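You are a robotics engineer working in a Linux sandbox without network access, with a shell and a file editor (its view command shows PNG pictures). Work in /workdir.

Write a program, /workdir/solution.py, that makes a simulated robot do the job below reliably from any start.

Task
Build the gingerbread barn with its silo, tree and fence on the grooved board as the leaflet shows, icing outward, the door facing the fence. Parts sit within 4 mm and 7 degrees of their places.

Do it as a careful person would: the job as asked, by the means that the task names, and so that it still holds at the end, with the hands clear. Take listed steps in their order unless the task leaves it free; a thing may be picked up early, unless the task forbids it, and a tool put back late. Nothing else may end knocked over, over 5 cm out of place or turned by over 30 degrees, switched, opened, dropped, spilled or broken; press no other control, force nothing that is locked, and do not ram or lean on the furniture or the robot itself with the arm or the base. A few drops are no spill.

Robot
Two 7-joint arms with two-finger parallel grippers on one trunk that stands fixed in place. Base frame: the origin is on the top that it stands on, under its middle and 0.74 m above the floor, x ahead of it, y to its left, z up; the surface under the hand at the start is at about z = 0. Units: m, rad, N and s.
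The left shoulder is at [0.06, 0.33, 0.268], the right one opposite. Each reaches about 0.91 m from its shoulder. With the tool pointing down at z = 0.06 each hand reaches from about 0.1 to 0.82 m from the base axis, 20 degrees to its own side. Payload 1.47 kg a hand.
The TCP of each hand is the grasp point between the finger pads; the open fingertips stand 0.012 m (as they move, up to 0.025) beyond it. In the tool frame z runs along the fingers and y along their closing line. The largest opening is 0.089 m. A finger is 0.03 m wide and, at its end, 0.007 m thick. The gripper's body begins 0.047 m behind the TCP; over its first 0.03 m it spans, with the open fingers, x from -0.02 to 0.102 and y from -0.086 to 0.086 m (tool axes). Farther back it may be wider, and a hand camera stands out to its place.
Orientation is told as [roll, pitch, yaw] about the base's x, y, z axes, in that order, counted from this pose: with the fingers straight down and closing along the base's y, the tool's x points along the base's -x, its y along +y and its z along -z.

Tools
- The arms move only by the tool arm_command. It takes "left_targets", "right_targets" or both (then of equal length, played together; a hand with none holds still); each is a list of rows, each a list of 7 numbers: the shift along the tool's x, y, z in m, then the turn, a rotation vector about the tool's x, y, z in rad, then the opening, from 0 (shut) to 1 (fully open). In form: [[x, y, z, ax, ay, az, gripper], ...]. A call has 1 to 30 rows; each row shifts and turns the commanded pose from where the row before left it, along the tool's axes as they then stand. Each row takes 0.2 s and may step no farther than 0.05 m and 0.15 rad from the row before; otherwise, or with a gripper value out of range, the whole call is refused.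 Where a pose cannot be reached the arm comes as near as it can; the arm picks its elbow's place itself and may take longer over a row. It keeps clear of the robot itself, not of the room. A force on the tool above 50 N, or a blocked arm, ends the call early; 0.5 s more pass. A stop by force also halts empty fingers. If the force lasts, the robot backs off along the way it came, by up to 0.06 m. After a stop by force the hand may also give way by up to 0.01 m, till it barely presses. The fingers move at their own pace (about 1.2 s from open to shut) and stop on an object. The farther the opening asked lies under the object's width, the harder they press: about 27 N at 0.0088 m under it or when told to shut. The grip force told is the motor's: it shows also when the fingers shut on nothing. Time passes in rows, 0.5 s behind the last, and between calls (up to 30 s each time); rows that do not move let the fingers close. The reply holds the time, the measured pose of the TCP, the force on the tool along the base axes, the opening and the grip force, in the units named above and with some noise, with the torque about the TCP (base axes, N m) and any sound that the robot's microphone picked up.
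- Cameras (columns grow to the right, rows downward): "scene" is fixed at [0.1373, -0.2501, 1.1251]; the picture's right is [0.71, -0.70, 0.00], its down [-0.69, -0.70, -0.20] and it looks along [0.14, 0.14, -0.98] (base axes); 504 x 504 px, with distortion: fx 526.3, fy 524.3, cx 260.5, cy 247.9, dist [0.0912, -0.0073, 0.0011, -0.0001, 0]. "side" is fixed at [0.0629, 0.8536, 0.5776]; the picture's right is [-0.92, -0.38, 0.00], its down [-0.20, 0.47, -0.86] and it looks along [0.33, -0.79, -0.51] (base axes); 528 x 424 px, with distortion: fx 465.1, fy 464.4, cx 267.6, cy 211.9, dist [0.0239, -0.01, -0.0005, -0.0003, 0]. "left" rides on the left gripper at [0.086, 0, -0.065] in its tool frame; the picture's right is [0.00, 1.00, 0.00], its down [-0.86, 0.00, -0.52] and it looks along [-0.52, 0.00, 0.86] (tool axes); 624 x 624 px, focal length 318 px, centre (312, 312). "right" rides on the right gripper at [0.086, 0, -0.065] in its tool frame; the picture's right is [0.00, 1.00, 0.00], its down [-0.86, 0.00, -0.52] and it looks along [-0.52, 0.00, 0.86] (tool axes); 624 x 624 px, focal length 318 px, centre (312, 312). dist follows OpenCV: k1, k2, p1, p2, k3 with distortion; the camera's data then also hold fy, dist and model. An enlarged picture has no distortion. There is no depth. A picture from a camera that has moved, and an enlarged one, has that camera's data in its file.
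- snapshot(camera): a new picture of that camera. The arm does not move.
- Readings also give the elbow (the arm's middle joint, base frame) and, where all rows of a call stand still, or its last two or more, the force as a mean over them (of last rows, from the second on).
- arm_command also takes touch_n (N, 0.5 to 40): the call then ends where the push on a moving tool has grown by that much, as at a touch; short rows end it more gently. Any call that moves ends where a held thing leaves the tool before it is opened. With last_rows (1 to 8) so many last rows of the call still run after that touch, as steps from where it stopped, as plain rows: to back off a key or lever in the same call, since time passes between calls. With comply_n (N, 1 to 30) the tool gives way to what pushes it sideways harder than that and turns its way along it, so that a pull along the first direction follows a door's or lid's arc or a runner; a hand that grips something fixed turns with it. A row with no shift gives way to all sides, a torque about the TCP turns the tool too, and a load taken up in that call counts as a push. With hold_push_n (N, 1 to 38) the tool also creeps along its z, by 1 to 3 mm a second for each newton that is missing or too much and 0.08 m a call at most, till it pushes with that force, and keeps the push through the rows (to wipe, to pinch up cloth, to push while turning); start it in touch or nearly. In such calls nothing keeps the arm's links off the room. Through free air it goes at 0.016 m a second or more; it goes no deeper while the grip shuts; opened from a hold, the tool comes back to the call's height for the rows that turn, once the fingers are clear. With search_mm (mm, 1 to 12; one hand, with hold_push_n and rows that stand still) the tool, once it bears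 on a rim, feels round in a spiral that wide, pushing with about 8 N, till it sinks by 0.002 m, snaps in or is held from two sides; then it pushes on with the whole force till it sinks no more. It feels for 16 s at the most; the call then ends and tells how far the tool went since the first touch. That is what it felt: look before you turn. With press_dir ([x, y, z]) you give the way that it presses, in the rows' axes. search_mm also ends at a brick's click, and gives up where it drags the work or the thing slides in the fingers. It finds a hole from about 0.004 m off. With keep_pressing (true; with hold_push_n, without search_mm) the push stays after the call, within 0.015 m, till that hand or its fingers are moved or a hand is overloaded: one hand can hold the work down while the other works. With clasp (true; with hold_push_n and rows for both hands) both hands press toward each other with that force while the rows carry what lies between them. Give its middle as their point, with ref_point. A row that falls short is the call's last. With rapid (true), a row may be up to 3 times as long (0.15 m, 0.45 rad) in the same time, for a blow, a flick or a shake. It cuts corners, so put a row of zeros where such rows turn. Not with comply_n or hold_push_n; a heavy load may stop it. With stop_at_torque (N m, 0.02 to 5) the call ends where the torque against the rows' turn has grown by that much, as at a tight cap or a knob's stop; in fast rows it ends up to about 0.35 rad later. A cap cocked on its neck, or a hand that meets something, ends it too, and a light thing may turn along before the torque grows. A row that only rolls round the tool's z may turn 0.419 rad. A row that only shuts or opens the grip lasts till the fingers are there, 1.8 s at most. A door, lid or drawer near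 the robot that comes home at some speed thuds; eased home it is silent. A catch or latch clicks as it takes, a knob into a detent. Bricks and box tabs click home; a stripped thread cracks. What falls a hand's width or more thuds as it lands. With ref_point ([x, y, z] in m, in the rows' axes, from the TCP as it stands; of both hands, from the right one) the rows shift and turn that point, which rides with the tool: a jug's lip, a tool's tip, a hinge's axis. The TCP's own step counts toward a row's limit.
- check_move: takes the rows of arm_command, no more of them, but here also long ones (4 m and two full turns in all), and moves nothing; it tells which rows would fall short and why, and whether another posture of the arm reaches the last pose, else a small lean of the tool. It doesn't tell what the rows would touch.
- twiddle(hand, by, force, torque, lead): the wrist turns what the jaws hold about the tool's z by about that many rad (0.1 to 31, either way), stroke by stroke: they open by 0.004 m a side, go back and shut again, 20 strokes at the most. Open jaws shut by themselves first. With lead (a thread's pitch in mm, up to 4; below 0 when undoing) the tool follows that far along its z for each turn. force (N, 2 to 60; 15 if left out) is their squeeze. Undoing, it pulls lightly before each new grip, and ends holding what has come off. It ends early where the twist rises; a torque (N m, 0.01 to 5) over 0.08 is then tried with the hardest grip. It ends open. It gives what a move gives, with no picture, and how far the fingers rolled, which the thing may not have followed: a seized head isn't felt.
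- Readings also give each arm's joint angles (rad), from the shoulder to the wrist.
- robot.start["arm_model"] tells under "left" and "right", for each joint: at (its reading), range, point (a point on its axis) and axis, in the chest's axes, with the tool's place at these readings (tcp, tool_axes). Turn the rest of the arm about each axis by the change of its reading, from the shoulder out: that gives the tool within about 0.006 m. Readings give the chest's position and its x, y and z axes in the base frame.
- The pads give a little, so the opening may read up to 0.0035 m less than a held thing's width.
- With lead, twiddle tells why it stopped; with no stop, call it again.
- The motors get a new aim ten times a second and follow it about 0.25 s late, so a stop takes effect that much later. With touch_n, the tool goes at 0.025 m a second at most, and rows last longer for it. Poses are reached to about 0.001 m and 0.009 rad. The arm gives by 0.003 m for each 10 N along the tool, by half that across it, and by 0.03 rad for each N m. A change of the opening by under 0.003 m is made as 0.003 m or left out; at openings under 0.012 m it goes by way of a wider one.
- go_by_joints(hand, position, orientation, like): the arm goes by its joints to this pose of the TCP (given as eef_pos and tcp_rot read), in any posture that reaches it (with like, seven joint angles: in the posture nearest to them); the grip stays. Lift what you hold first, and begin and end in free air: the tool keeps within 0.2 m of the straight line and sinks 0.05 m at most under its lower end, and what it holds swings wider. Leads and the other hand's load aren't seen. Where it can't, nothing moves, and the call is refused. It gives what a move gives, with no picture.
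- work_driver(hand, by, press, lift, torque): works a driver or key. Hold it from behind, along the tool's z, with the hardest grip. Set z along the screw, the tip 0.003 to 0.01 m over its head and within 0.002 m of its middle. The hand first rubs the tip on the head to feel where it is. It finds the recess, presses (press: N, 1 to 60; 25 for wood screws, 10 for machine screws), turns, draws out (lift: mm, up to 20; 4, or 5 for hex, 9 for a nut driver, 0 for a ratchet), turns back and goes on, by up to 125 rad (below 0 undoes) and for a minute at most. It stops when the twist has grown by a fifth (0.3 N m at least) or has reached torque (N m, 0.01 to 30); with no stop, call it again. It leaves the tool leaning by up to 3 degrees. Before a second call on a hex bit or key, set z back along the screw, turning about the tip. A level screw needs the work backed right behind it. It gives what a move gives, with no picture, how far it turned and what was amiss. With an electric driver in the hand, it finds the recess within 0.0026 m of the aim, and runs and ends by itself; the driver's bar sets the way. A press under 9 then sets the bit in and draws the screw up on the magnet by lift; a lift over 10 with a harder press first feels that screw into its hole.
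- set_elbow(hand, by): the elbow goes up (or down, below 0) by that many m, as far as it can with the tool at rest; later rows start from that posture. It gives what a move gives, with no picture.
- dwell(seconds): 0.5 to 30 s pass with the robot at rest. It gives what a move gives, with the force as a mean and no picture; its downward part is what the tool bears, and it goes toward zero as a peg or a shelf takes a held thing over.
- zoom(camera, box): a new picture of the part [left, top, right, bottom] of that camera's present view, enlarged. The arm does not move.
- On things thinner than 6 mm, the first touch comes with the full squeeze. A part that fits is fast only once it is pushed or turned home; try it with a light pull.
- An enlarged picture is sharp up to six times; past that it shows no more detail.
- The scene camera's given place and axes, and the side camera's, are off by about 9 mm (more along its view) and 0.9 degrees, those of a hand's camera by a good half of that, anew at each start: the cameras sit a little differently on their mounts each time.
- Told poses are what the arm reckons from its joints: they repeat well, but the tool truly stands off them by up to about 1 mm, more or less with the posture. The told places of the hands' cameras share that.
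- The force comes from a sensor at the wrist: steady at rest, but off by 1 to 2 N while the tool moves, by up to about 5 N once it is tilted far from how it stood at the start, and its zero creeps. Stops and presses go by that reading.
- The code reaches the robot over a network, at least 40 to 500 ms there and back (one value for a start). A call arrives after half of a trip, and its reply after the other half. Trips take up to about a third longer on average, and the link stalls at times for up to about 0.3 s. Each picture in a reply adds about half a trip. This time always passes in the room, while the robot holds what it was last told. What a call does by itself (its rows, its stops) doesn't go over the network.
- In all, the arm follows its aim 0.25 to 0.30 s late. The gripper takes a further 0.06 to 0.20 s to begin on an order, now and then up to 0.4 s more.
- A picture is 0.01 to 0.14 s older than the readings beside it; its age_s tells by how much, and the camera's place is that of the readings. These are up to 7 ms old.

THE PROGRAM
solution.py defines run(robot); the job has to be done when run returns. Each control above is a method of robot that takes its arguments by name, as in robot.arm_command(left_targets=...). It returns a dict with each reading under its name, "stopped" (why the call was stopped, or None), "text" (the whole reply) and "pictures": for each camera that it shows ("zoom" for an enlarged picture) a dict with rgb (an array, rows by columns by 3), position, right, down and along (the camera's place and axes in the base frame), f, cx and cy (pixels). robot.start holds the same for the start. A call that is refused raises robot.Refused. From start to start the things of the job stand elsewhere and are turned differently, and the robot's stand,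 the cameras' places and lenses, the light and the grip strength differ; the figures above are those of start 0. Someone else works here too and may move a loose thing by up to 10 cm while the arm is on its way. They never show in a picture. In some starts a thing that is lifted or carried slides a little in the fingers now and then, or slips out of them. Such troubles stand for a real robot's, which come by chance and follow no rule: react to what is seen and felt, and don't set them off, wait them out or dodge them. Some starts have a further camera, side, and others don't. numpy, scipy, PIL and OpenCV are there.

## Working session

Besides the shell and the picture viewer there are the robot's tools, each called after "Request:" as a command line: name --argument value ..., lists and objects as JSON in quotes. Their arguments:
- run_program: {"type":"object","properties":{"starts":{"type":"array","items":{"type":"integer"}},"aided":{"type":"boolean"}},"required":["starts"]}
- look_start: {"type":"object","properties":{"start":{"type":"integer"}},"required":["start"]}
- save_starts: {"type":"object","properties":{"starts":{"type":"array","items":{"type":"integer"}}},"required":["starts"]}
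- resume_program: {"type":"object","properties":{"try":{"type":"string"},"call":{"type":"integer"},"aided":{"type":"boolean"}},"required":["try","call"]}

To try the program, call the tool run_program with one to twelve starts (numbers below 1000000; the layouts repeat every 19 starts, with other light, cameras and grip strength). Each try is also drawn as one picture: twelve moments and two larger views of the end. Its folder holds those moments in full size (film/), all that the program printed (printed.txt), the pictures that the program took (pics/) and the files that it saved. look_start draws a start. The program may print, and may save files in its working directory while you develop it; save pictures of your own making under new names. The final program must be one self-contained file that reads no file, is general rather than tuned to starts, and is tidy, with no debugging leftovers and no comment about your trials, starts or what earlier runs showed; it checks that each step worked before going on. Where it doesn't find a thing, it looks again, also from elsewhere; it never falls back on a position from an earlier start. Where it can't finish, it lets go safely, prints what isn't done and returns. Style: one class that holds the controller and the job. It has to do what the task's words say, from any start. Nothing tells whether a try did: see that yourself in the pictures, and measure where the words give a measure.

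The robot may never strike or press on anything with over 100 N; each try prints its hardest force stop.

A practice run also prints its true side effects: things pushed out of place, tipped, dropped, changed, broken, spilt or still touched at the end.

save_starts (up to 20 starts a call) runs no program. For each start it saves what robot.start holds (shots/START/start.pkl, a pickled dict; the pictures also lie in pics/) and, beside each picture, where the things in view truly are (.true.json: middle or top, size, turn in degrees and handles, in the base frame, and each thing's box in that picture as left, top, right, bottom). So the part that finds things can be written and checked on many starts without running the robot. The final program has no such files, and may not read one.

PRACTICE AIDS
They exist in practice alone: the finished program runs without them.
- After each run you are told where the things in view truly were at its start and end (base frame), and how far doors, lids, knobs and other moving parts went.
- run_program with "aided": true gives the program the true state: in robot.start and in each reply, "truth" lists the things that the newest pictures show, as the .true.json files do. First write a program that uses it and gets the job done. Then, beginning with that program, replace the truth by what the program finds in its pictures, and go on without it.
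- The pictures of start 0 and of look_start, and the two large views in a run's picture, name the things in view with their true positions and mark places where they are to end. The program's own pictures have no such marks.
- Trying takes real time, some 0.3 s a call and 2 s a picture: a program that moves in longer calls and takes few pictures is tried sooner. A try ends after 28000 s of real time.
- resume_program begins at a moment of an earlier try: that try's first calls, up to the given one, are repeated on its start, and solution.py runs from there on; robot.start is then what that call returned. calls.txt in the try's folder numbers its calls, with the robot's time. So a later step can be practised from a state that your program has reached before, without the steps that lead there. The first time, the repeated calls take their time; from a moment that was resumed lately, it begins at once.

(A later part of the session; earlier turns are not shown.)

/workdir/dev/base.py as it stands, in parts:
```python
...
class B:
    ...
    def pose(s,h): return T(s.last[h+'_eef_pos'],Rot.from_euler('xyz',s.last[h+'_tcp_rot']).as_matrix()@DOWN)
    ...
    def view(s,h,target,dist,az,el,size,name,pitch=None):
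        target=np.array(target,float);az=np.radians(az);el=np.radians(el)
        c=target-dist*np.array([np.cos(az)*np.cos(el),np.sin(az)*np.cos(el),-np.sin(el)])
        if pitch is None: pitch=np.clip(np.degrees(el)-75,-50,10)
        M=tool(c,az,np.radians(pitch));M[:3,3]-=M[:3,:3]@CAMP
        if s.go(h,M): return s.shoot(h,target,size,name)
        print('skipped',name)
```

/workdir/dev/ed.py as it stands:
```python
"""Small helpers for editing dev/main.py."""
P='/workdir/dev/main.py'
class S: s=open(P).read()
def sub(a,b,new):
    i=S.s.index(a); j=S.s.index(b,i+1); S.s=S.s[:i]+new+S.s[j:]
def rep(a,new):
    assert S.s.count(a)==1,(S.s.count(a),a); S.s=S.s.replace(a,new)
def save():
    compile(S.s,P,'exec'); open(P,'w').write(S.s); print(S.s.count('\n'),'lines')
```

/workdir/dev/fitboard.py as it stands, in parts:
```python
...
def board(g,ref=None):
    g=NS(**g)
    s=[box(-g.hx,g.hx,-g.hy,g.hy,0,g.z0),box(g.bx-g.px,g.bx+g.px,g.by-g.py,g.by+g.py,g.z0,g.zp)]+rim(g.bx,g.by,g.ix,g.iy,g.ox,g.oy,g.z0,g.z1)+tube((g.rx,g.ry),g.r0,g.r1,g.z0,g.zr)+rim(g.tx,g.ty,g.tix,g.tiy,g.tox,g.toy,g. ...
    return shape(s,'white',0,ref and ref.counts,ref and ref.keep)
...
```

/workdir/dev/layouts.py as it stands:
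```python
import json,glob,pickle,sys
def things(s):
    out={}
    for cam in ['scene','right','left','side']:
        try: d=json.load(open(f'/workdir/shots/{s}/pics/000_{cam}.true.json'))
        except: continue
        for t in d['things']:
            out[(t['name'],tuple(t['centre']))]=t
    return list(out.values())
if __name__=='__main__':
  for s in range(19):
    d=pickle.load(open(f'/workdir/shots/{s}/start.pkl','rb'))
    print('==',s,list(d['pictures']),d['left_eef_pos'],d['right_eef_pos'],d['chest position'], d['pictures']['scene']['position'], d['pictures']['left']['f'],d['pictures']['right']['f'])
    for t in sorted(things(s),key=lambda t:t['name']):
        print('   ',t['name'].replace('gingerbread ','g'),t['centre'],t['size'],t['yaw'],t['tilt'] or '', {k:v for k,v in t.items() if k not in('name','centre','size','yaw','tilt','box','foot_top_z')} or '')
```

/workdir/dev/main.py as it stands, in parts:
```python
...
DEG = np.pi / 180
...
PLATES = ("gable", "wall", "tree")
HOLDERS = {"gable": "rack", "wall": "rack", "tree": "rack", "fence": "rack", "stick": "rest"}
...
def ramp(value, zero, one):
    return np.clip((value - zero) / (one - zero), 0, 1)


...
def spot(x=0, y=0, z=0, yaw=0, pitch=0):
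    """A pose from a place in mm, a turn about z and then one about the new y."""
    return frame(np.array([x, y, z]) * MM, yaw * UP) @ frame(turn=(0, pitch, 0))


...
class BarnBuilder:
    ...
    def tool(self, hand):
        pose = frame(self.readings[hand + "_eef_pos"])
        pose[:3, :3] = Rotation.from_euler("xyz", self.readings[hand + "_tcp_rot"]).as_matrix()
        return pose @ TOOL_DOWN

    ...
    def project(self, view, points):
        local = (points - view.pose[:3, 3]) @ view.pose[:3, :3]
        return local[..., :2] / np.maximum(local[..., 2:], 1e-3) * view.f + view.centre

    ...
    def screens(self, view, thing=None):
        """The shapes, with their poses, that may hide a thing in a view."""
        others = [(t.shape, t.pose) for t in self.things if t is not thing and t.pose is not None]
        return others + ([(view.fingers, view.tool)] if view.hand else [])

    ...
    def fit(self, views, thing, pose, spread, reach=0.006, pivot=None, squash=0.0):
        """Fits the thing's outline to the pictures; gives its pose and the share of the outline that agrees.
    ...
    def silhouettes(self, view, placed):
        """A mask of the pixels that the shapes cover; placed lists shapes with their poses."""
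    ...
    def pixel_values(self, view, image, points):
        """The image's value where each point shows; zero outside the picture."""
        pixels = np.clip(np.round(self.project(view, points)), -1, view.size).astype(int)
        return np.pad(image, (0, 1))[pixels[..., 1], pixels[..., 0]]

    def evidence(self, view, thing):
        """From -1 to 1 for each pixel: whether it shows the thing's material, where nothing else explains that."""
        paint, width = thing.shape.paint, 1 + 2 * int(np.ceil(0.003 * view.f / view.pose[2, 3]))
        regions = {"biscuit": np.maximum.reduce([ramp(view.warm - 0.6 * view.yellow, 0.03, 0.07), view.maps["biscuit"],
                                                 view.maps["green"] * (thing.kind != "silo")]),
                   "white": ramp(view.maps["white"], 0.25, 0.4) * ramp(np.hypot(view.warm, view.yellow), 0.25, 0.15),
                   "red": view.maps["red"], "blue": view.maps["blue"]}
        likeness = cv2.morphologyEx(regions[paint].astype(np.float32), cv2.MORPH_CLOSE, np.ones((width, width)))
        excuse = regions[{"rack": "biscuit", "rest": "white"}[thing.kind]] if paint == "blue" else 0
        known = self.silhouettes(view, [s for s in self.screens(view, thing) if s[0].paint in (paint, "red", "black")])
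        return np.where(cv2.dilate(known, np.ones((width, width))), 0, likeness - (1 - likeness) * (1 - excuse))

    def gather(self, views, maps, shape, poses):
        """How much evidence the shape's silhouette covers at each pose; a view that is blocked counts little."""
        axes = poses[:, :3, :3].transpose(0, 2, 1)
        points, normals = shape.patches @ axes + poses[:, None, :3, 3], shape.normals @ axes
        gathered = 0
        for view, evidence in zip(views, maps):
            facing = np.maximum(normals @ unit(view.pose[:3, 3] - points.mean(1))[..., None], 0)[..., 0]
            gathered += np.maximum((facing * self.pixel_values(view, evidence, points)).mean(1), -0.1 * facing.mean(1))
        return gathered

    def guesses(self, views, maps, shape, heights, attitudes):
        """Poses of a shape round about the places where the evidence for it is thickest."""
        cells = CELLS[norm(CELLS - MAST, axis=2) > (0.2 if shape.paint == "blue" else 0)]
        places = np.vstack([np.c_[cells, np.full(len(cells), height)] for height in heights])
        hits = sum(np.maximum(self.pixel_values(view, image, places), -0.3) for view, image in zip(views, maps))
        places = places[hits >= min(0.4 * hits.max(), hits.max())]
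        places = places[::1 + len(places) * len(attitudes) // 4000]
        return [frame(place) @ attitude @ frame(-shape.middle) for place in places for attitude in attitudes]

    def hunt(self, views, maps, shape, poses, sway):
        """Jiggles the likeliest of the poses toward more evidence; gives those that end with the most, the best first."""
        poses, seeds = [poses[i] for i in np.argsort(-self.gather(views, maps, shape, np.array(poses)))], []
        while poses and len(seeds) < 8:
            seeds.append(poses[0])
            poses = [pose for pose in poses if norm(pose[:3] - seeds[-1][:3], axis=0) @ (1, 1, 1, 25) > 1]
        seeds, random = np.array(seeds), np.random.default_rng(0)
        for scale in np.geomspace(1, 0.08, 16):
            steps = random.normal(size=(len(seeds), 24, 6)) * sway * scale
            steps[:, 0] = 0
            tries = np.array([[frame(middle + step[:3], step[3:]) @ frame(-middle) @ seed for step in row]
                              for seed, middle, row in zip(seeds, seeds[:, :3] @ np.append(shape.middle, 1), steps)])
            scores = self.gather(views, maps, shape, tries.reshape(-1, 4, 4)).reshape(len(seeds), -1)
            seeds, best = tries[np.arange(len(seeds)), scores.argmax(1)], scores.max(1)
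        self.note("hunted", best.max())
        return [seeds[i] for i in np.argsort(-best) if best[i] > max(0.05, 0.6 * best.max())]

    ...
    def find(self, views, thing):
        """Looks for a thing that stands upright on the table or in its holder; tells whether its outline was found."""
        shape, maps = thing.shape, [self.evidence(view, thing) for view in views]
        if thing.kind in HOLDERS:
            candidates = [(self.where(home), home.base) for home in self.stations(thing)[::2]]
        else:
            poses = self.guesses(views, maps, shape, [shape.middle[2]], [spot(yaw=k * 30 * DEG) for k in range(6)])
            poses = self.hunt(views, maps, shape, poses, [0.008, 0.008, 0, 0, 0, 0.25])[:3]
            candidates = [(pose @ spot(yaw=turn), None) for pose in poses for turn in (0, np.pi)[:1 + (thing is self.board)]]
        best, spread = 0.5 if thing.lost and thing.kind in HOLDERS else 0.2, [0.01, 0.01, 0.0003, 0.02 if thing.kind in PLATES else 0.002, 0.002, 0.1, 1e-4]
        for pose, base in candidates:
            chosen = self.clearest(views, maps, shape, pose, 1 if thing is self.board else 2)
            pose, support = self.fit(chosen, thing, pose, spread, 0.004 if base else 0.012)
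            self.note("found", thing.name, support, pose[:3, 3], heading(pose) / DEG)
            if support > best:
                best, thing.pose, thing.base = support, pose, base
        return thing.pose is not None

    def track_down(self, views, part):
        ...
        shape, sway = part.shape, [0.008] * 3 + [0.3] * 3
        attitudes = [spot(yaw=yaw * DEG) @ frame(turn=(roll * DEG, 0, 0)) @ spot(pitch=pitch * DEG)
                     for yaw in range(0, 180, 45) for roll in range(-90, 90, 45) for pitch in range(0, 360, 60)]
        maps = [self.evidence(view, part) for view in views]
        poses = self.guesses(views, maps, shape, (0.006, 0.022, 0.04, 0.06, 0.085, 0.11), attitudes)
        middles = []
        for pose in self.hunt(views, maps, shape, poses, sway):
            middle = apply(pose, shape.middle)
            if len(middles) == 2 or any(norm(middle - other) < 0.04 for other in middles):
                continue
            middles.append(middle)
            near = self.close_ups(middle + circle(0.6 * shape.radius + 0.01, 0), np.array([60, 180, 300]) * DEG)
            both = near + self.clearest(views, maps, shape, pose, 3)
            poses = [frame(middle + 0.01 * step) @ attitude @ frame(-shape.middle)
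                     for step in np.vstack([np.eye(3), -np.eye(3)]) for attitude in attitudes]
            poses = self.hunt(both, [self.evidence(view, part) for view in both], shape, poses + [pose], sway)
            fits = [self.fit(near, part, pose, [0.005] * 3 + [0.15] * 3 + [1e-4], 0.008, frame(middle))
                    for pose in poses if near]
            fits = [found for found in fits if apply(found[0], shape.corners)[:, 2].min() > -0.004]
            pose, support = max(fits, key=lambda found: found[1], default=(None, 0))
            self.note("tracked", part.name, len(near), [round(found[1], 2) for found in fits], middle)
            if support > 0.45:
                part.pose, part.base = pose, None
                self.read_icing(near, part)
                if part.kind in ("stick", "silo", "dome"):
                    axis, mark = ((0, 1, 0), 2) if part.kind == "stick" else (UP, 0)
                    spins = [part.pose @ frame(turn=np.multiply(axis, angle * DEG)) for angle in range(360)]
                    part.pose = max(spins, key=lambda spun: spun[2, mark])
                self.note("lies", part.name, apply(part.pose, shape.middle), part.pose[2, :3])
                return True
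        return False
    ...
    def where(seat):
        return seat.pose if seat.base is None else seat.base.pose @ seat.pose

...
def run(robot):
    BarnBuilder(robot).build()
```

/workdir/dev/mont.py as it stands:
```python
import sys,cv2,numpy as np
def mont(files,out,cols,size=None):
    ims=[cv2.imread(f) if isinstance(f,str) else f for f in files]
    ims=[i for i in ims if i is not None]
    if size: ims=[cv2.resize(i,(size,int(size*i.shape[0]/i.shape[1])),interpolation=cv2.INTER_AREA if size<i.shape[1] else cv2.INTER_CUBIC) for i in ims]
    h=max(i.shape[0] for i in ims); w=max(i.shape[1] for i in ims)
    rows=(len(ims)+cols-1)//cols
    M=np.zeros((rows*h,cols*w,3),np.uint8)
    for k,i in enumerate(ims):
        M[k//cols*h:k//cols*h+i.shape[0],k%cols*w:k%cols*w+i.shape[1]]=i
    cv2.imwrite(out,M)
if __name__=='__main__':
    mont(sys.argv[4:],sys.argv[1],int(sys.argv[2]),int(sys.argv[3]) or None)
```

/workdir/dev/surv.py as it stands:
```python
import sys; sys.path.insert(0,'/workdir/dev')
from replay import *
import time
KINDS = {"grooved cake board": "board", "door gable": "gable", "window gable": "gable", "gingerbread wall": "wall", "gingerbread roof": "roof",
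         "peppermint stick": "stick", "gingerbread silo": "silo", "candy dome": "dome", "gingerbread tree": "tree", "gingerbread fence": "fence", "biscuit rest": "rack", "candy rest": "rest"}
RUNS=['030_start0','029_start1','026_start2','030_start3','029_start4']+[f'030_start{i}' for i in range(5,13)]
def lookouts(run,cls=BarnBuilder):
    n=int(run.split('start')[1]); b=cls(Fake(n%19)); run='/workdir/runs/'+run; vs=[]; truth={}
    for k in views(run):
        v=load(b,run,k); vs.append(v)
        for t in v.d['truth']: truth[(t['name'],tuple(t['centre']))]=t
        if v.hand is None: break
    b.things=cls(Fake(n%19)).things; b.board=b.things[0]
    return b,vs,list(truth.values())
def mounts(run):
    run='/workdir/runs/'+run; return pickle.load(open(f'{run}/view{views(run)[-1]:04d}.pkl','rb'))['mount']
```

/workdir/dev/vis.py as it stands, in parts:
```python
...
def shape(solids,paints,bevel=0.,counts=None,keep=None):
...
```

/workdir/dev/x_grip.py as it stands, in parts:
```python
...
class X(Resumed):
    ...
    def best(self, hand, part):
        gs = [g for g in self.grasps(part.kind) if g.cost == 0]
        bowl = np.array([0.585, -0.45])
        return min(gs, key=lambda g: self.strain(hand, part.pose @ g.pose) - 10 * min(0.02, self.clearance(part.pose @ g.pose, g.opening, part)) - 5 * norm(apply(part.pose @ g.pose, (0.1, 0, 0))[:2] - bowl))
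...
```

View /tmp/m.png

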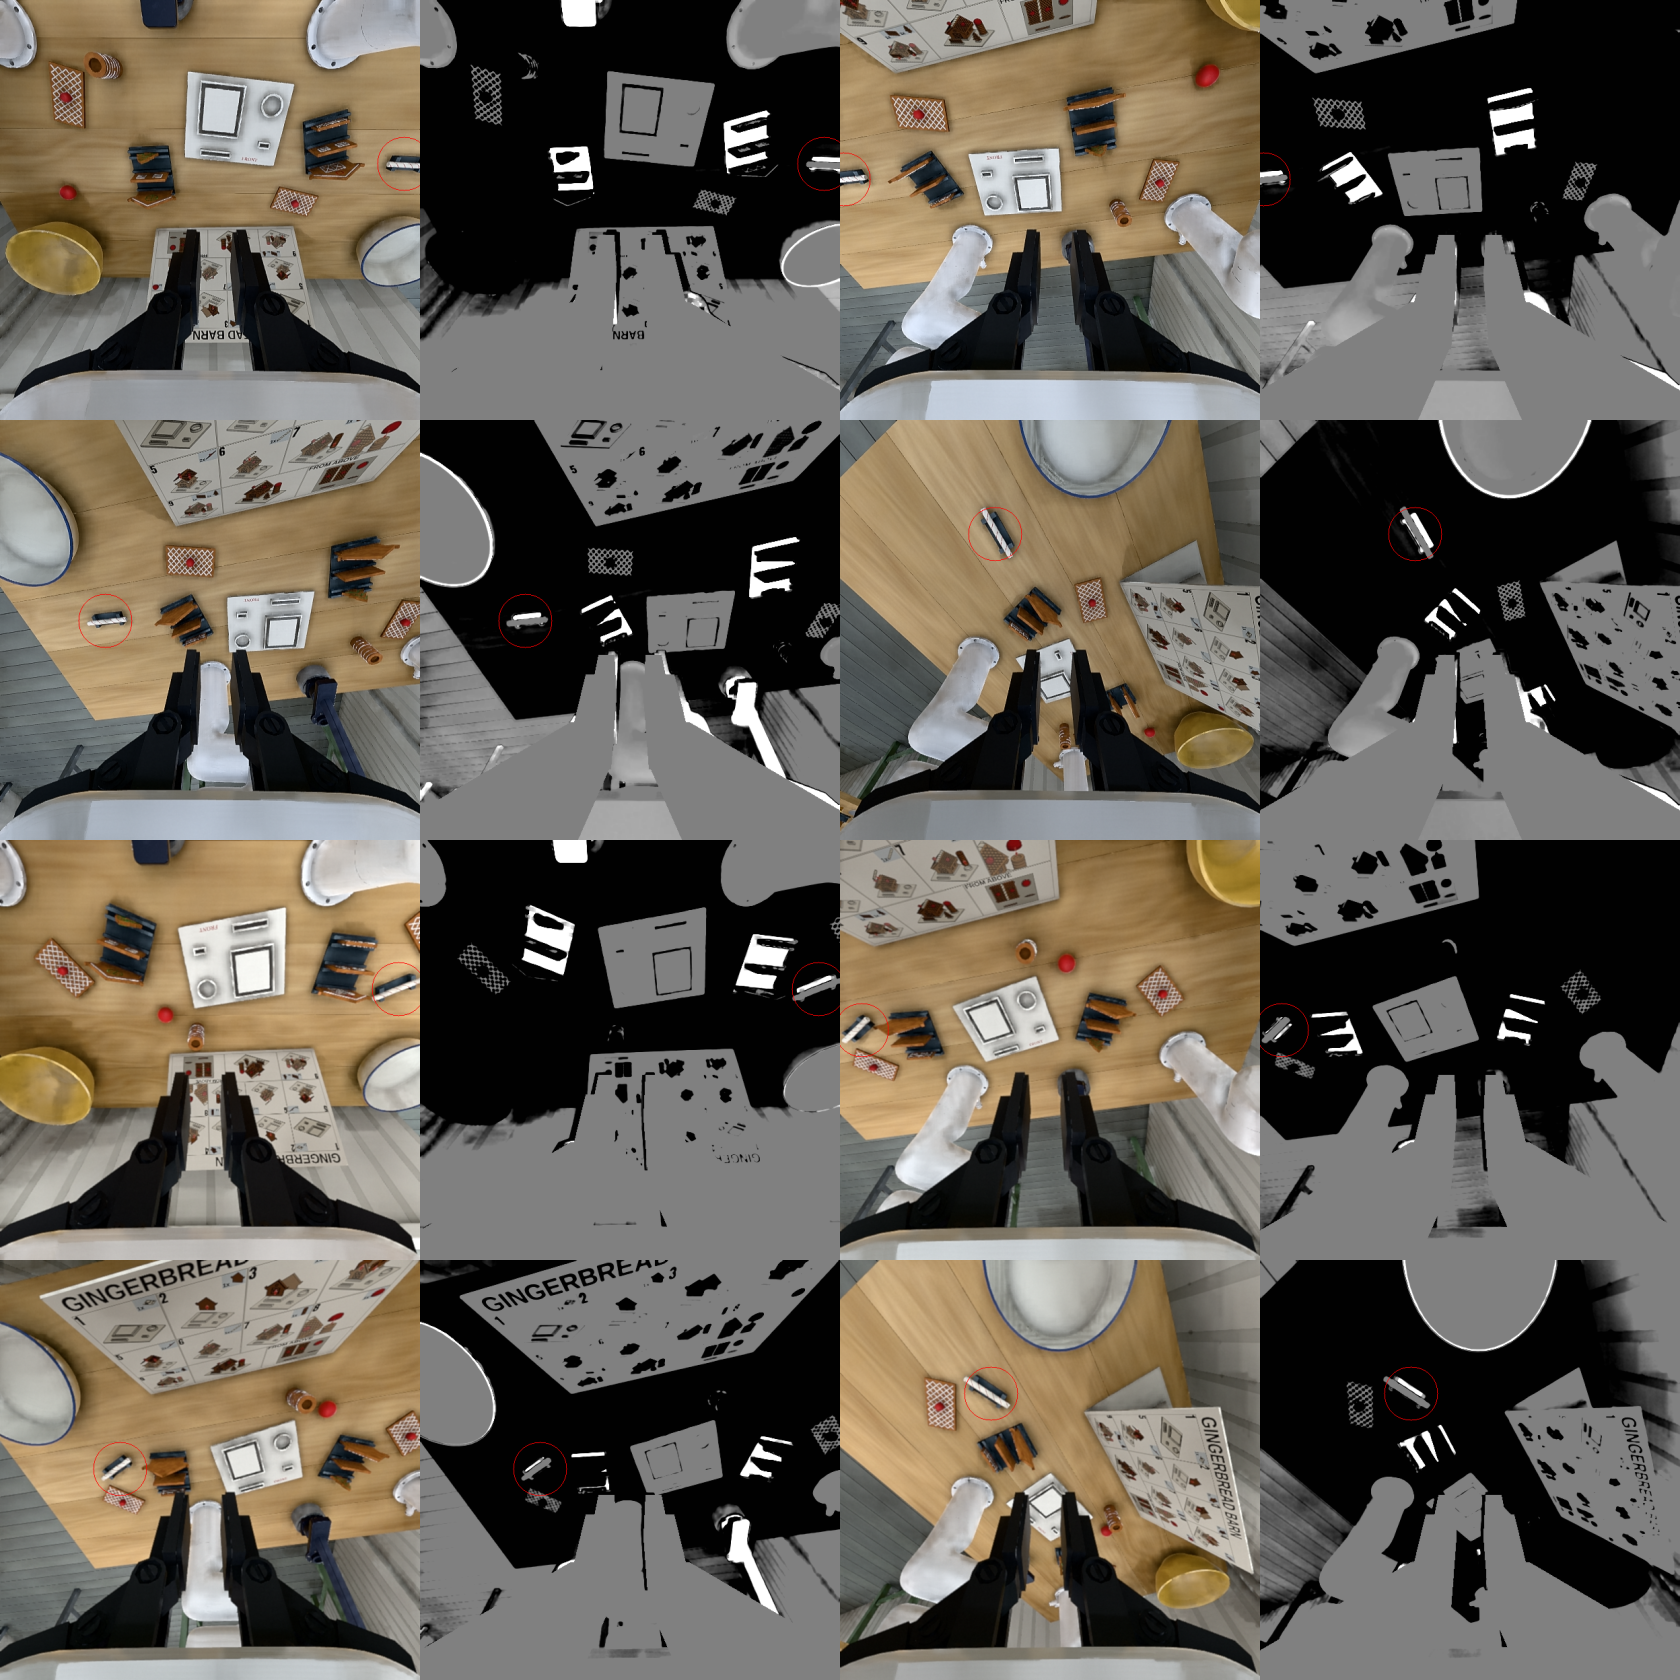

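```bash
cd /workdir && cat > dev/finds.py <<'EOF'
"""Offline check of the first survey's finds against the layout's truth."""
import sys; sys.path.insert(0,'/workdir/dev')
from surv import *
from layouts import things
import os
class B(BarnBuilder):
    def note(self,*w): self.notes.append(w)
def one(run,kinds):
    b,vs,_=lookouts(run,B); b.notes=[]; n=int(run.split('start')[1]); T=things(n%19)
    m=mounts(run)
    for v in vs:
        if v.hand: v.pose=v.tool@m[v.hand]
    out=[]
    for th in b.things:
        if th.kind not in kinds: continue
        b.notes=[]
        ok=b.find(vs,th)
        if th.kind=='board' and ok:
            seen=b.fit(vs[-1:],b.board,b.board.pose,[0.02,0.02]+[1e-4]*3+[0.03,1e-4],0.025)[0]; vs[-1].pose=b.board.pose@inv(seen)@vs[-1].pose
        name={'rack':'wall','rest':'stick'}.get(th.kind,th.kind)
        sup=max([w[2] for w in b.notes if w[0]=='found'],default=0); h=[w[1] for w in b.notes if w[0]=='hunted']
        e=min(norm(np.array(t['centre'][:2])-th.pose[:2,3]) for t in T if KINDS.get(t['name'])==name)*1000 if ok else 999
        out.append(f"{th.kind[:4]} {h[0] if h else 0:.1f}/{sup:.2f}"+(f" !!{e:.0f}" if e>8 else ''))
    print(run,' | '.join(out),flush=True)
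if __name__=='__main__':
    kinds=sys.argv[1].split(',')
    for r in sys.argv[2:]: one(r,kinds)
EOF
cat > dev/finds.sh <<'EOF'
#!/bin/bash
# finds.sh KINDS RUN...
K=$1; shift; cd /workdir; printf "%s\n" "$@" | OMP_NUM_THREADS=1 OPENBLAS_NUM_THREADS=1 xargs -P2 -n3 python3 dev/finds.py $K | sort
EOF
chmod +x dev/finds.sh; R=$(ls runs | grep -E "^(039|033|034)_"); time dev/finds.sh board,rack,rest,dome,roof,silo $R
```

```text
033_start0 boar 4.6/0.70 | rack 1.1/0.64 | rack 1.1/0.58 | rest 0.3/0.78 | dome 3.9/0.85 | roof 3.3/0.69 | roof 3.3/0.41 | silo 2.7/0.45
033_start11 boar 3.9/0.70 | rack 1.0/0.61 | rack 0.9/0.55 | rest 0.2/0.66 | dome 4.2/0.93 | roof 3.4/0.40 | roof 2.2/0.54 | silo 3.0/0.45
033_start13 boar 4.1/0.65 | rack 0.9/0.59 | rack 0.6/0.59 | rest 0.1/0.51 | dome 4.2/0.76 | roof 4.6/0.49 | roof 2.6/0.40 | silo 2.1/0.41
033_start17 boar 4.0/0.65 | rack 1.2/0.58 | rack 1.0/0.57 | rest 0.3/0.78 | dome 4.0/0.97 | roof 3.6/0.34 | roof 1.9/0.52 | silo 1.7/0.43
033_start2 boar 3.6/0.73 | rack 1.0/0.58 | rack 0.6/0.59 | rest 0.3/0.67 | dome -0.5/0.00 !!999 | roof 4.2/0.41 | roof 0.6/0.00 !!999 | silo 1.2/0.08 !!999
033_start9 boar 4.3/0.68 | rack 1.1/0.59 | rack 0.8/0.59 | rest 0.1/0.82 | dome 2.8/0.97 | roof 3.2/0.52 | roof 2.0/0.51 | silo 3.1/0.52
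034_start0 boar 4.5/0.70 | rack 1.2/0.68 | rack 1.1/0.58 | rest 0.3/0.84 | dome 3.9/0.99 | roof 3.4/0.76 | roof 3.3/0.37 | silo 2.7/0.43
034_start1 boar 3.8/0.73 | rack 1.3/0.67 | rack 1.0/0.51 | rest 0.3/0.64 | dome 2.9/0.94 | roof 3.7/0.72 | roof 2.6/0.40 | silo 2.5/0.46
034_start2 boar 3.6/0.72 | rack 1.0/0.32 | rack 0.6/0.61 | rest 0.3/0.62 | dome -0.5/0.00 !!999 | roof 4.2/0.54 | roof 0.5/0.14 !!999 | silo 1.2/0.06 !!999
034_start4 boar 4.4/0.64 | rack 1.0/0.59 | rack 0.9/0.55 | rest 0.2/0.72 | dome 2.8/0.92 | roof 3.7/0.41 | roof 2.4/0.33 | silo 3.3/0.46
039_start22 boar 4.3/0.67 | rack 1.0/0.61 | rack 0.7/0.58 | rest -0.1/0.00 !!999 | dome 4.3/0.88 | roof 3.5/0.55 | roof 2.3/0.45 | silo 2.4/0.40
039_start24 boar 4.4/0.70 | rack 0.9/0.60 | rack 0.9/0.61 | rest 0.0/0.00 !!999 | dome 3.2/0.87 | roof 4.7/0.36 | roof 3.1/0.43 | silo 2.4/0.46
039_start25 boar 3.9/0.68 | rack 1.1/0.73 | rack 1.0/0.65 | rest 0.7/0.28 !!373 | dome 2.7/1.00 | roof 2.9/0.45 | roof 2.6/0.63 | silo 1.5/0.45
039_start26 boar 4.2/0.69 | rack 1.0/0.57 | rack 0.9/0.62 | rest 0.0/0.00 !!999 | dome 3.0/0.96 | roof 3.1/0.48 | roof 2.5/0.41 | silo 1.8/0.47
039_start27 boar 4.3/0.68 | rack 0.9/0.57 | rack 0.5/0.53 | rest 0.0/0.00 !!999 | dome 4.2/0.97 | roof 3.2/0.55 | roof 2.0/0.51 | silo 3.2/0.46
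039_start28 boar 4.1/0.71 | rack 1.1/0.60 | rack 0.9/0.65 | rest 0.1/0.61 | dome 2.6/0.87 | roof 3.1/0.44 | roof 2.2/0.52 | silo 3.0/0.40
039_start29 boar 4.9/0.72 | rack 0.9/0.67 | rack 0.9/0.61 | rest 0.2/0.69 | dome 3.4/0.92 | roof 2.4/0.33 | roof 2.3/0.44 | silo 2.3/0.50
039_start30 boar 3.8/0.72 | rack 1.0/0.60 | rack 0.6/0.57 | rest -0.1/0.00 !!999 | dome 4.2/0.76 | roof 3.7/0.42 | roof 2.0/0.43 | silo 3.2/0.43
real	1m50.109s
user	3m29.131s
sys	0m4.384s
```

```bash
cd /workdir && cat > /tmp/t1.py <<'EOF'
import sys; sys.path.insert(0,'/workdir/dev')
from surv import *
from layouts import things
from mont import mont
ims=[]
for run,kind,name in (('034_start2','dome','candy dome'),('039_start22','rest','peppermint stick'),('039_start30','rest','peppermint stick')):
    b,vs,truth=lookouts(run); m=mounts(run)
    for v in vs:
        if v.hand: v.pose=v.tool@m[v.hand]
    t=[t for t in things(int(run.split('start')[1])%19) if t['name']==name][0]
    th=[t for t in b.things if t.kind==kind][0]
    pose=spot(t['centre'][0]*1000,t['centre'][1]*1000,0,t['yaw']*DEG)
    maps=[b.evidence(v,th) for v in vs]
    print(run,len(vs),np.array([b.gather([v],[e],th.shape,pose[None])[0] for v,e in zip(vs,maps)]))
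    k=0
    for v,e in zip(vs,maps):
        px=b.project(v,pose[:3,3]).astype(int)
        if (px>35).all() and (px<v.size-35).all() and k<6:
            k+=1
            sl=np.s_[px[1]-35:px[1]+35,px[0]-35:px[0]+35]
            ev=cv2.cvtColor(np.clip(e*127+128,0,255).astype(np.uint8),cv2.COLOR_GRAY2BGR)
            ims.append(np.vstack([cv2.resize(x[sl],(210,210),interpolation=cv2.INTER_NEAREST) for x in (v.raw[:,:,::-1].copy(),ev)]))
    while len(ims)%6: ims.append(np.zeros((420,210,3),np.uint8))
cv2.imwrite('/tmp/m.png',np.vstack([np.hstack(ims[i:i+6]) for i in range(0,len(ims),6)]))
EOF
python3 /tmp/t1.py
```

```text
034_start2 15 [ 0.    0.    0.    0.   -0.03  0.   -0.03  0.    0.   -0.    0.26  0.33  0.32  0.3   0.03]
039_start22 15 [-0.02  0.   -0.01 -0.03 -0.03 -0.01 -0.   -0.03 -0.03  0.02  0.   -0.02  0.    0.   -0.03]
039_start30 15 [ 0.01  0.   -0.03 -0.03 -0.03 -0.03 -0.03  0.   -0.01  0.    0.    0.    0.    0.   -0.  ]
```

View /tmp/m.png

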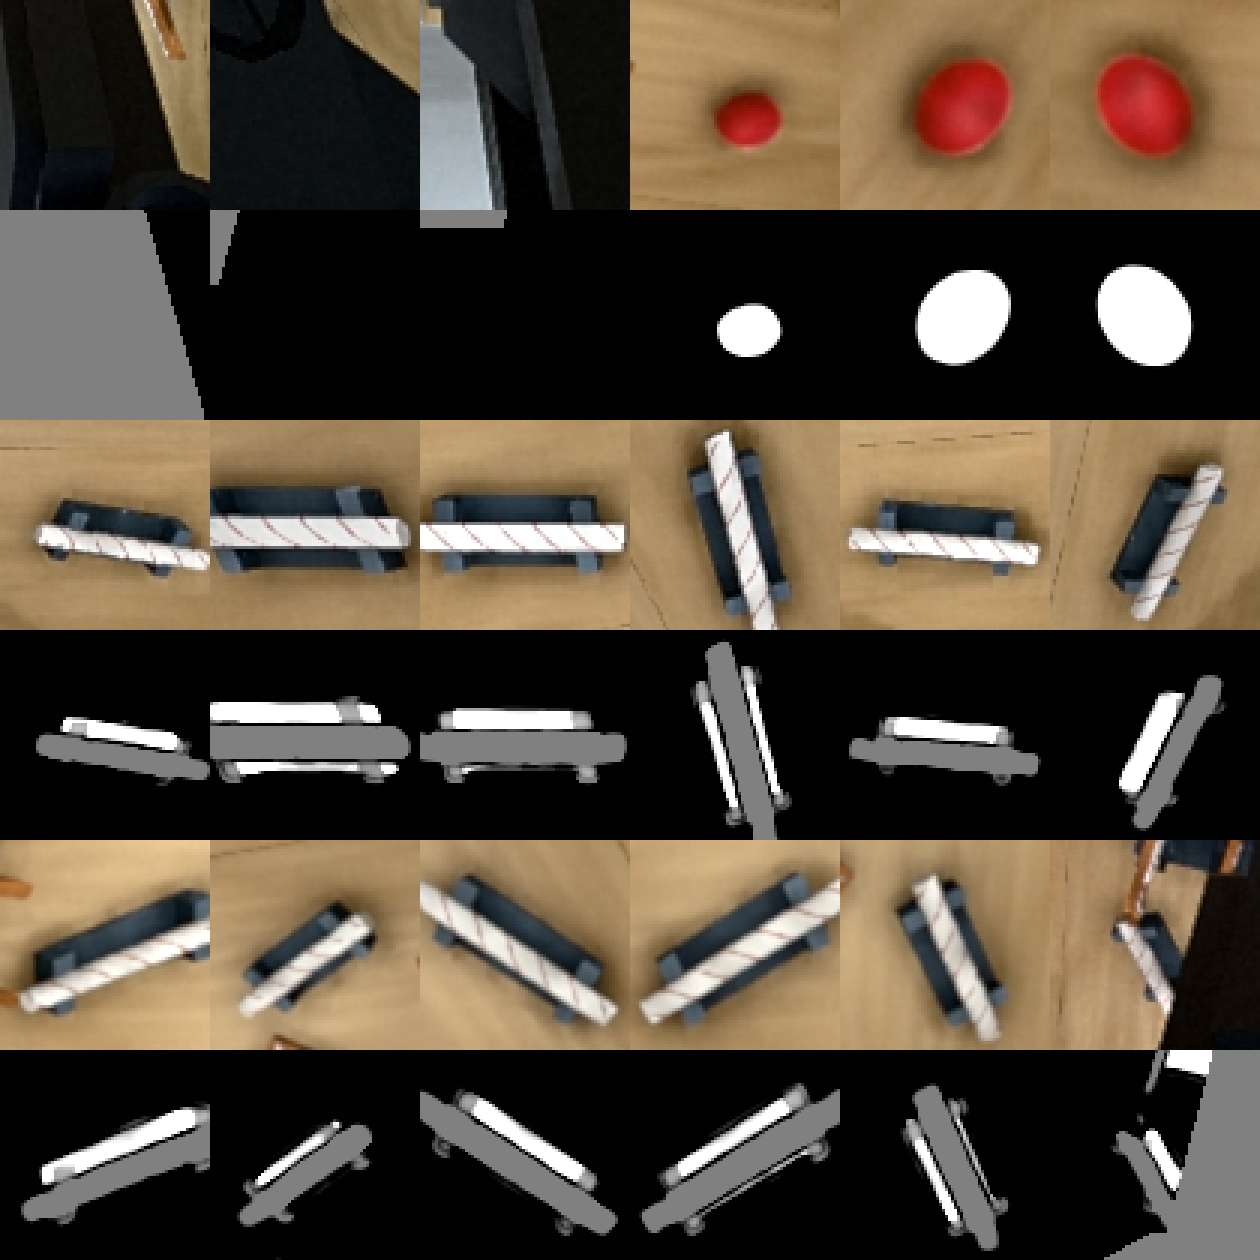

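```bash
cd /workdir && cat > /tmp/e1.py <<'EOF'
import sys; sys.path.insert(0,'/workdir/dev')
from ed import *
sub('''    def evidence(self''','''    def gather(self''','''    def evidence(self, view, thing):
        """From -1 to 1 for each pixel: whether it shows the thing's material, where nothing else explains that."""
        def kernel(size):
            return np.ones([1 + 2 * int(np.ceil(size / 2 * view.f / view.pose[2, 3]))] * 2, np.uint8)

        paint, white = thing.shape.paint, view.maps["white"]
        regions = {"biscuit": np.maximum.reduce([ramp(view.warm - 0.6 * view.yellow, 0.03, 0.07), view.maps["biscuit"],
                                                 view.maps["green"] * (thing.kind != "silo")]),
                   "white": ramp(white, 0.25, 0.4) * ramp(np.hypot(view.warm, view.yellow), 0.25, 0.15),
                   "blue": ramp(view.warm + view.yellow, 0.3, 0.1) * ramp(white, 0.5, 0.35), "red": view.maps["red"]}
        likeness = cv2.morphologyEx(regions[paint].astype(np.float32), cv2.MORPH_CLOSE, kernel(0.006))
        if paint in ("white", "blue"):
            breadth = np.median(np.ptp(thing.shape.corners, axis=0))
            likeness = cv2.morphologyEx(likeness, cv2.MORPH_TOPHAT, kernel(1.5 * breadth))
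        excuse = regions[{"rack": "biscuit", "rest": "white"}[thing.kind]] if paint == "blue" else 0
        known = self.silhouettes(view, [s for s in self.screens(view, thing) if s[0].paint in (paint, "red", "black")])
        return np.where(cv2.dilate(known, kernel(0.006)), 0, likeness - (1 - likeness) * (1 - excuse))

''')
rep('''        hits = sum(np.maximum(self.pixel_values(view, image, places), -0.3) for view, image in zip(views, maps))
''','''        values = np.array([self.pixel_values(view, image, places) for view, image in zip(views, maps)])
        hits = np.maximum(values, -0.3).sum(0) / ((values != 0).sum(0) + 3)
''')
save()
s=open('/workdir/dev/finds.py').read()
s=s.replace("        if th.kind not in kinds: continue\n","""        if th.kind in ('gable','wall','tree','fence'):
            t=[t for t in T if KINDS.get(t['name'])==th.kind and not t.get('used')][0]; t['used']=1
            th.pose=spot(t['centre'][0]*1000,t['centre'][1]*1000,6,t['yaw']*DEG); continue
        if th.kind not in kinds: continue
""")
open('/workdir/dev/finds.py','w').write(s)
EOF
python3 /tmp/e1.py;  R=$(ls runs | grep -E "^(039|033|034)_"); time dev/finds.sh board,rack,rest,stick,dome,roof,silo $R
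```

```text
1515 lines
033_start0 boar 4.6/0.70 | rack 2.0/0.57 | rack 1.9/0.62 | rest 1.5/0.86 | stic 0.0/0.99 | dome 3.9/0.85 | roof 3.3/0.69 | roof 3.2/0.41 | silo 2.7/0.45
033_start11 boar 3.9/0.70 | rack 1.7/0.61 | rack 1.7/0.55 | rest 1.5/0.70 | stic 0.0/0.99 | dome 4.2/0.93 | roof 3.4/0.40 | roof 2.2/0.52 | silo 3.0/0.45
033_start13 boar 4.1/0.65 | rack 1.5/0.62 | rack 1.3/0.59 | rest 1.1/0.77 | stic 0.0/0.93 | dome 4.2/0.76 | roof 4.6/0.49 | roof 2.5/0.40 | silo 2.1/0.41
033_start17 boar 4.0/0.65 | rack 1.9/0.69 | rack 1.9/0.56 | rest 1.4/0.71 | stic 0.0/0.97 | dome 4.0/0.97 | roof 3.6/0.34 | roof 1.9/0.52 | silo 1.7/0.43
033_start2 boar 3.6/0.73 | rack 2.1/0.58 | rack 1.3/0.49 | rest 1.2/0.00 !!999 | stic 0.0/0.00 !!999 | dome 1.5/0.94 | roof 4.2/0.45 | roof 1.2/0.38 | silo 1.1/0.39
033_start9 boar 4.3/0.68 | rack 1.7/0.59 | rack 1.5/0.59 | rest 1.5/0.73 | stic 0.0/0.95 | dome 2.8/0.97 | roof 3.2/0.52 | roof 2.0/0.51 | silo 3.1/0.52
034_start0 boar 4.5/0.70 | rack 2.0/0.58 | rack 2.0/0.62 | rest 1.4/0.82 | stic 0.0/0.99 | dome 3.9/0.99 | roof 3.4/0.76 | roof 3.2/0.37 | silo 2.7/0.44
034_start1 boar 3.8/0.73 | rack 2.2/0.67 | rack 1.9/0.51 | rest 1.3/0.82 | stic 0.0/0.90 | dome 2.9/0.94 | roof 3.7/0.72 | roof 2.6/0.40 | silo 2.4/0.46
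034_start2 boar 3.6/0.72 | rack 2.1/0.57 | rack 1.3/0.48 | rest 1.1/0.03 !!999 | stic 0.0/0.00 !!999 | dome 1.4/0.94 | roof 4.2/0.54 | roof 1.2/0.38 | silo 1.1/0.36
034_start4 boar 4.4/0.64 | rack 1.8/0.55 | rack 1.7/0.58 | rest 1.0/0.00 !!999 | stic 0.0/0.00 !!999 | dome 2.8/0.92 | roof 3.7/0.41 | roof 2.4/0.33 | silo 3.3/0.46
039_start22 boar 4.3/0.67 | rack 1.8/0.61 | rack 1.5/0.58 | rest 1.0/0.00 !!999 | stic 0.0/0.00 !!999 | dome 4.3/0.88 | roof 3.5/0.55 | roof 2.3/0.45 | silo 2.4/0.40
039_start24 boar 4.4/0.70 | rack 1.9/0.57 | rack 1.8/0.59 | rest 0.9/0.00 !!999 | stic 0.0/0.00 !!999 | dome 3.2/0.87 | roof 4.7/0.37 | roof 3.1/0.43 | silo 2.4/0.46
039_start25 boar 3.9/0.68 | rack 2.1/0.73 | rack 2.0/0.61 | rest 1.3/0.00 !!999 | stic 0.0/0.00 !!999 | dome 2.7/1.00 | roof 2.9/0.45 | roof 2.6/0.63 | silo 1.5/0.45
039_start26 boar 4.2/0.69 | rack 1.7/0.62 | rack 1.8/0.49 | rest 1.0/0.00 !!999 | stic 0.0/0.00 !!999 | dome 3.0/0.96 | roof 3.1/0.48 | roof 2.5/0.41 | silo 1.8/0.46
039_start27 boar 4.3/0.68 | rack 1.7/0.57 | rack 1.2/0.57 | rest 0.8/0.00 !!999 | stic 0.0/0.00 !!999 | dome 4.2/0.97 | roof 3.2/0.54 | roof 2.0/0.51 | silo 3.2/0.46
039_start28 boar 4.1/0.68 | rack 1.7/0.60 | rack 1.7/0.65 | rest 1.3/0.00 !!999 | stic 0.0/0.00 !!999 | dome 2.6/0.87 | roof 3.1/0.44 | roof 2.2/0.52 | silo 3.0/0.40
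039_start29 boar 4.9/0.75 | rack 1.7/0.67 | rack 1.5/0.61 | rest 1.5/0.71 | stic 0.0/0.89 | dome 3.4/0.92 | roof 2.4/0.33 | roof 2.3/0.44 | silo 2.3/0.48
039_start30 boar 3.8/0.71 | rack 1.5/0.60 | rack 1.2/0.57 | rest 0.9/0.00 !!999 | stic 0.0/0.00 !!999 | dome 4.2/0.76 | roof 3.7/0.42 | roof 2.0/0.43 | silo 3.2/0.43
real	1m54.156s
user	3m38.517s
sys	0m4.519s
```

```bash
cd /workdir && sed -i 's/^        out.append(f"{th.kind\[:4\]}/        if not ok and os.environ.get("V"): print([w[2:] for w in b.notes if w[0]=="found"],[t["centre"] for t in T if KINDS.get(t["name"])==name])\n&/' dev/finds.py && V=1 python3 dev/finds.py board,rack,rest 039_start22 039_start24 039_start28 033_start2 | cut -c1-420
```

```text
[(np.float64(0.0), array([0.35, 0.14, 0.  ]), np.float64(83.17608208799555)), (np.float64(0.0), array([0.35, 0.14, 0.  ]), np.float64(79.66336936163063)), (np.float64(0.0), array([0.37, 0.08, 0.  ]), np.float64(153.53503347347052))] [[0.475, 0.401, 0.02]]
039_start22 boar 4.3/0.67 | rack 1.8/0.61 | rack 1.5/0.58 | rest 1.0/0.00 !!999
[(np.float64(0.0), array([0.41, 0.13, 0.  ]), np.float64(-7.733997310575324)), (np.float64(0.0), array([0.38, 0.17, 0.  ]), np.float64(81.73722912740449)), (np.float64(0.0), array([0.39, 0.17, 0.  ]), np.float64(66.91949434839952))] [[0.376, 0.483, 0.02]]
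039_start24 boar 4.4/0.70 | rack 1.9/0.57 | rack 1.8/0.59 | rest 0.9/0.00 !!999
[(np.float64(0.0), array([0.28, 0.17, 0.  ]), np.float64(30.513000939102206)), (np.float64(0.0), array([0.28, 0.17, 0.  ]), np.float64(30.95945592161124)), (np.float64(0.0), array([0.28, 0.17, 0.  ]), np.float64(29.119186331256678))] [[0.381, 0.439, 0.02]]
039_start28 boar 4.1/0.68 | rack 1.7/0.60 | rack 1.7/0.65 | rest 1.3/0.00 !!999
[(np.float64(0.0), array([0.68, 0.13, 0.  ]), np.float64(179.77498004699447)), (np.float64(0.0), array([0.68, 0.13, 0.  ]), np.float64(179.79082958350045)), (np.float64(0.0), array([0.68, 0.13, 0.  ]), np.float64(0.09625515071051204))] [[0.241, 0.062, 0.02]]
033_start2 boar 3.6/0.73 | rack 2.1/0.58 | rack 1.3/0.49 | rest 1.2/0.00 !!999
```

```bash
cd /workdir && cat > /tmp/e1.py <<'EOF'
import sys; sys.path.insert(0,'/workdir/dev')
from ed import *
rep('''        known = self.silhouettes(view, [s for s in self.screens(view, thing) if s[0].paint in (paint, "red", "black")])
''','''        alike = (paint, "red", "black", "white" if paint == "blue" else paint)
        known = self.silhouettes(view, [screen for screen in self.screens(view, thing) if screen[0].paint in alike])
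''')
sub('''    def hunt(self''','''        seeds, random =''','''    def hunt(self, views, maps, shape, poses, sway, crowd=3):
        """Jiggles the likeliest poses, at most crowd of them to a place, toward more evidence; gives the best first."""
        poses, seeds = np.array(poses), []
        poses = poses[np.argsort(-self.gather(views, maps, shape, poses))]
        while len(poses) and len(seeds) < 9:
            seeds.append(poses[0])
            poses = poses[norm(poses[:, :3] - seeds[-1][:3], axis=1) @ (1, 1, 1, 25) > 1]
            middles = [group[:, :3] @ np.append(shape.middle, 1) for group in (poses, np.array(seeds))]
            poses = poses[(norm(middles[0][:, None] - middles[1], axis=2) < 0.06).sum(1) < crowd]
''')
rep('''if best[i] > max(0.05, 0.6 * best.max())]''','''if best[i] > max(0.05, 0.5 * best.max())]''')
rep('''[0.008, 0.008, 0, 0, 0, 0.25])[:3]''','''[0.008, 0.008, 0, 0, 0, 0.25], 2)''')
rep('''shape, poses + [pose], sway)''','''shape, poses + [pose], sway, 9)''')
rep('''        best, spread = 0.5 if thing.lost and thing.kind in HOLDERS else 0.2, [0.01, 0.01, 0.0003, 0.02 if thing.kind in PLATES else 0.002, 0.002, 0.1, 1e-4]
''','''        best = 0.5 if thing.lost and thing.kind in HOLDERS else 0.35 if shape.paint in ("blue", "white") else 0.2
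        spread = [0.01, 0.01, 0.0003, 0.02 if thing.kind in PLATES else 0.002, 0.002, 0.1, 1e-4]
''')
rep('''            if support > 0.45:
                part.pose, part.base = pose, None''','''            if support > 0.55:
                part.pose, part.base = pose, None''')
rep('''            if len(middles) == 2 or any(''','''            if len(middles) == 3 or any(''')
save()
EOF
python3 /tmp/e1.py;  R=$(ls runs | grep -E "^(039|033|034)_"); time dev/finds.sh board,rack,rest,stick,dome,roof,silo $R
```

```text
1520 lines
033_start0 boar 4.6/0.70 | rack 2.0/0.63 | rack 2.0/0.56 | rest 1.5/0.86 | stic 0.0/0.99 | dome 3.8/0.85 | roof 3.3/0.70 | roof 3.2/0.41 | silo 2.7/0.46
033_start11 boar 3.9/0.70 | rack 1.7/0.61 | rack 1.7/0.55 | rest 1.5/0.71 | stic 0.0/0.99 | dome 4.2/0.94 | roof 3.4/0.55 | roof 3.4/0.40 | silo 3.0/0.47
033_start13 boar 4.1/0.65 | rack 1.6/0.59 | rack 1.6/0.62 | rest 1.1/0.78 | stic 0.0/0.93 | dome 4.2/0.76 | roof 4.5/0.49 | roof 2.6/0.40 | silo 2.1/0.47
033_start17 boar 4.0/0.65 | rack 1.9/0.69 | rack 1.9/0.57 | rest 1.4/0.71 | stic 0.0/0.97 | dome 3.9/0.96 | roof 3.6/0.52 | roof 3.6/0.34 | silo 1.7/0.43
033_start2 boar 3.6/0.73 | rack 2.1/0.58 | rack 1.3/0.50 | rest 1.2/0.12 !!999 | stic 0.0/0.00 !!999 | dome 1.5/0.94 | roof 4.2/0.45 | roof 1.2/0.38 | silo 1.1/0.38
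033_start9 boar 4.2/0.68 | rack 1.6/0.59 | rack 1.7/0.59 | rest 1.5/0.73 | stic 0.0/0.95 | dome 2.8/0.97 | roof 3.2/0.52 | roof 2.0/0.51 | silo 3.1/0.52
034_start0 boar 4.5/0.70 | rack 2.0/0.59 | rack 2.0/0.58 | rest 1.4/0.82 | stic 0.0/0.99 | dome 3.8/0.98 | roof 3.3/0.76 | roof 3.3/0.37 | silo 2.7/0.44
034_start1 boar 3.8/0.73 | rack 2.2/0.67 | rack 1.9/0.51 | rest 1.3/0.82 | stic 0.0/0.90 | dome 2.9/0.95 | roof 3.7/0.72 | roof 2.6/0.43 | silo 2.4/0.44
034_start2 boar 3.6/0.72 | rack 2.1/0.57 | rack 1.3/0.48 | rest 1.1/0.13 !!999 | stic 0.0/0.00 !!999 | dome 1.4/0.93 | roof 4.2/0.53 | roof 1.2/0.38 | silo 1.1/0.36
034_start4 boar 4.4/0.64 | rack 1.8/0.59 | rack 1.8/0.55 | rest 1.0/0.68 | stic 0.0/0.98 | dome 2.8/0.93 | roof 3.6/0.41 | roof 2.4/0.34 | silo 3.2/0.43
039_start22 boar 4.3/0.67 | rack 1.8/0.61 | rack 1.5/0.58 | rest 1.3/0.79 | stic 0.0/0.95 | dome 4.3/0.88 | roof 3.5/0.55 | roof 2.3/0.45 | silo 2.4/0.40
039_start24 boar 4.4/0.70 | rack 1.9/0.59 | rack 1.9/0.56 | rest 1.1/0.73 | stic 0.0/0.95 | dome 3.2/0.83 | roof 4.7/0.43 | roof 4.7/0.38 | silo 2.4/0.45
039_start25 boar 3.9/0.68 | rack 2.1/0.65 | rack 1.9/0.61 | rest 1.3/0.86 | stic 0.0/0.95 | dome 2.7/0.95 | roof 2.9/0.63 | roof 2.9/0.40 | silo 1.5/0.44
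039_start26 boar 4.1/0.69 | rack 1.7/0.62 | rack 1.7/0.56 | rest 1.3/0.75 | stic 0.0/0.99 | dome 3.0/0.94 | roof 3.1/0.48 | roof 2.5/0.41 | silo 1.8/0.37
039_start27 boar 4.3/0.68 | rack 1.7/0.62 | rack 1.2/0.53 | rest 0.9/0.74 | stic 0.0/0.95 | dome 4.1/0.90 | roof 3.2/0.54 | roof 2.0/0.52 | silo 3.2/0.41
039_start28 boar 4.1/0.71 | rack 1.7/0.65 | rack 1.7/0.60 | rest 1.3/0.47 | stic 0.0/0.69 | dome 2.6/0.88 | roof 3.1/0.52 | roof 3.1/0.44 | silo 3.0/0.46
039_start29 boar 4.9/0.75 | rack 1.7/0.67 | rack 1.5/0.61 | rest 1.5/0.63 | stic 0.0/0.89 | dome 3.4/0.92 | roof 2.4/0.44 | roof 2.4/0.33 | silo 2.3/0.51
039_start30 boar 3.8/0.72 | rack 1.5/0.60 | rack 1.2/0.57 | rest 0.9/0.11 !!999 | stic 0.0/0.00 !!999 | dome 4.2/0.96 | roof 3.7/0.44 | roof 3.7/0.42 | silo 3.2/0.43
real	2m20.225s
user	4m30.061s
sys	0m4.837s
```

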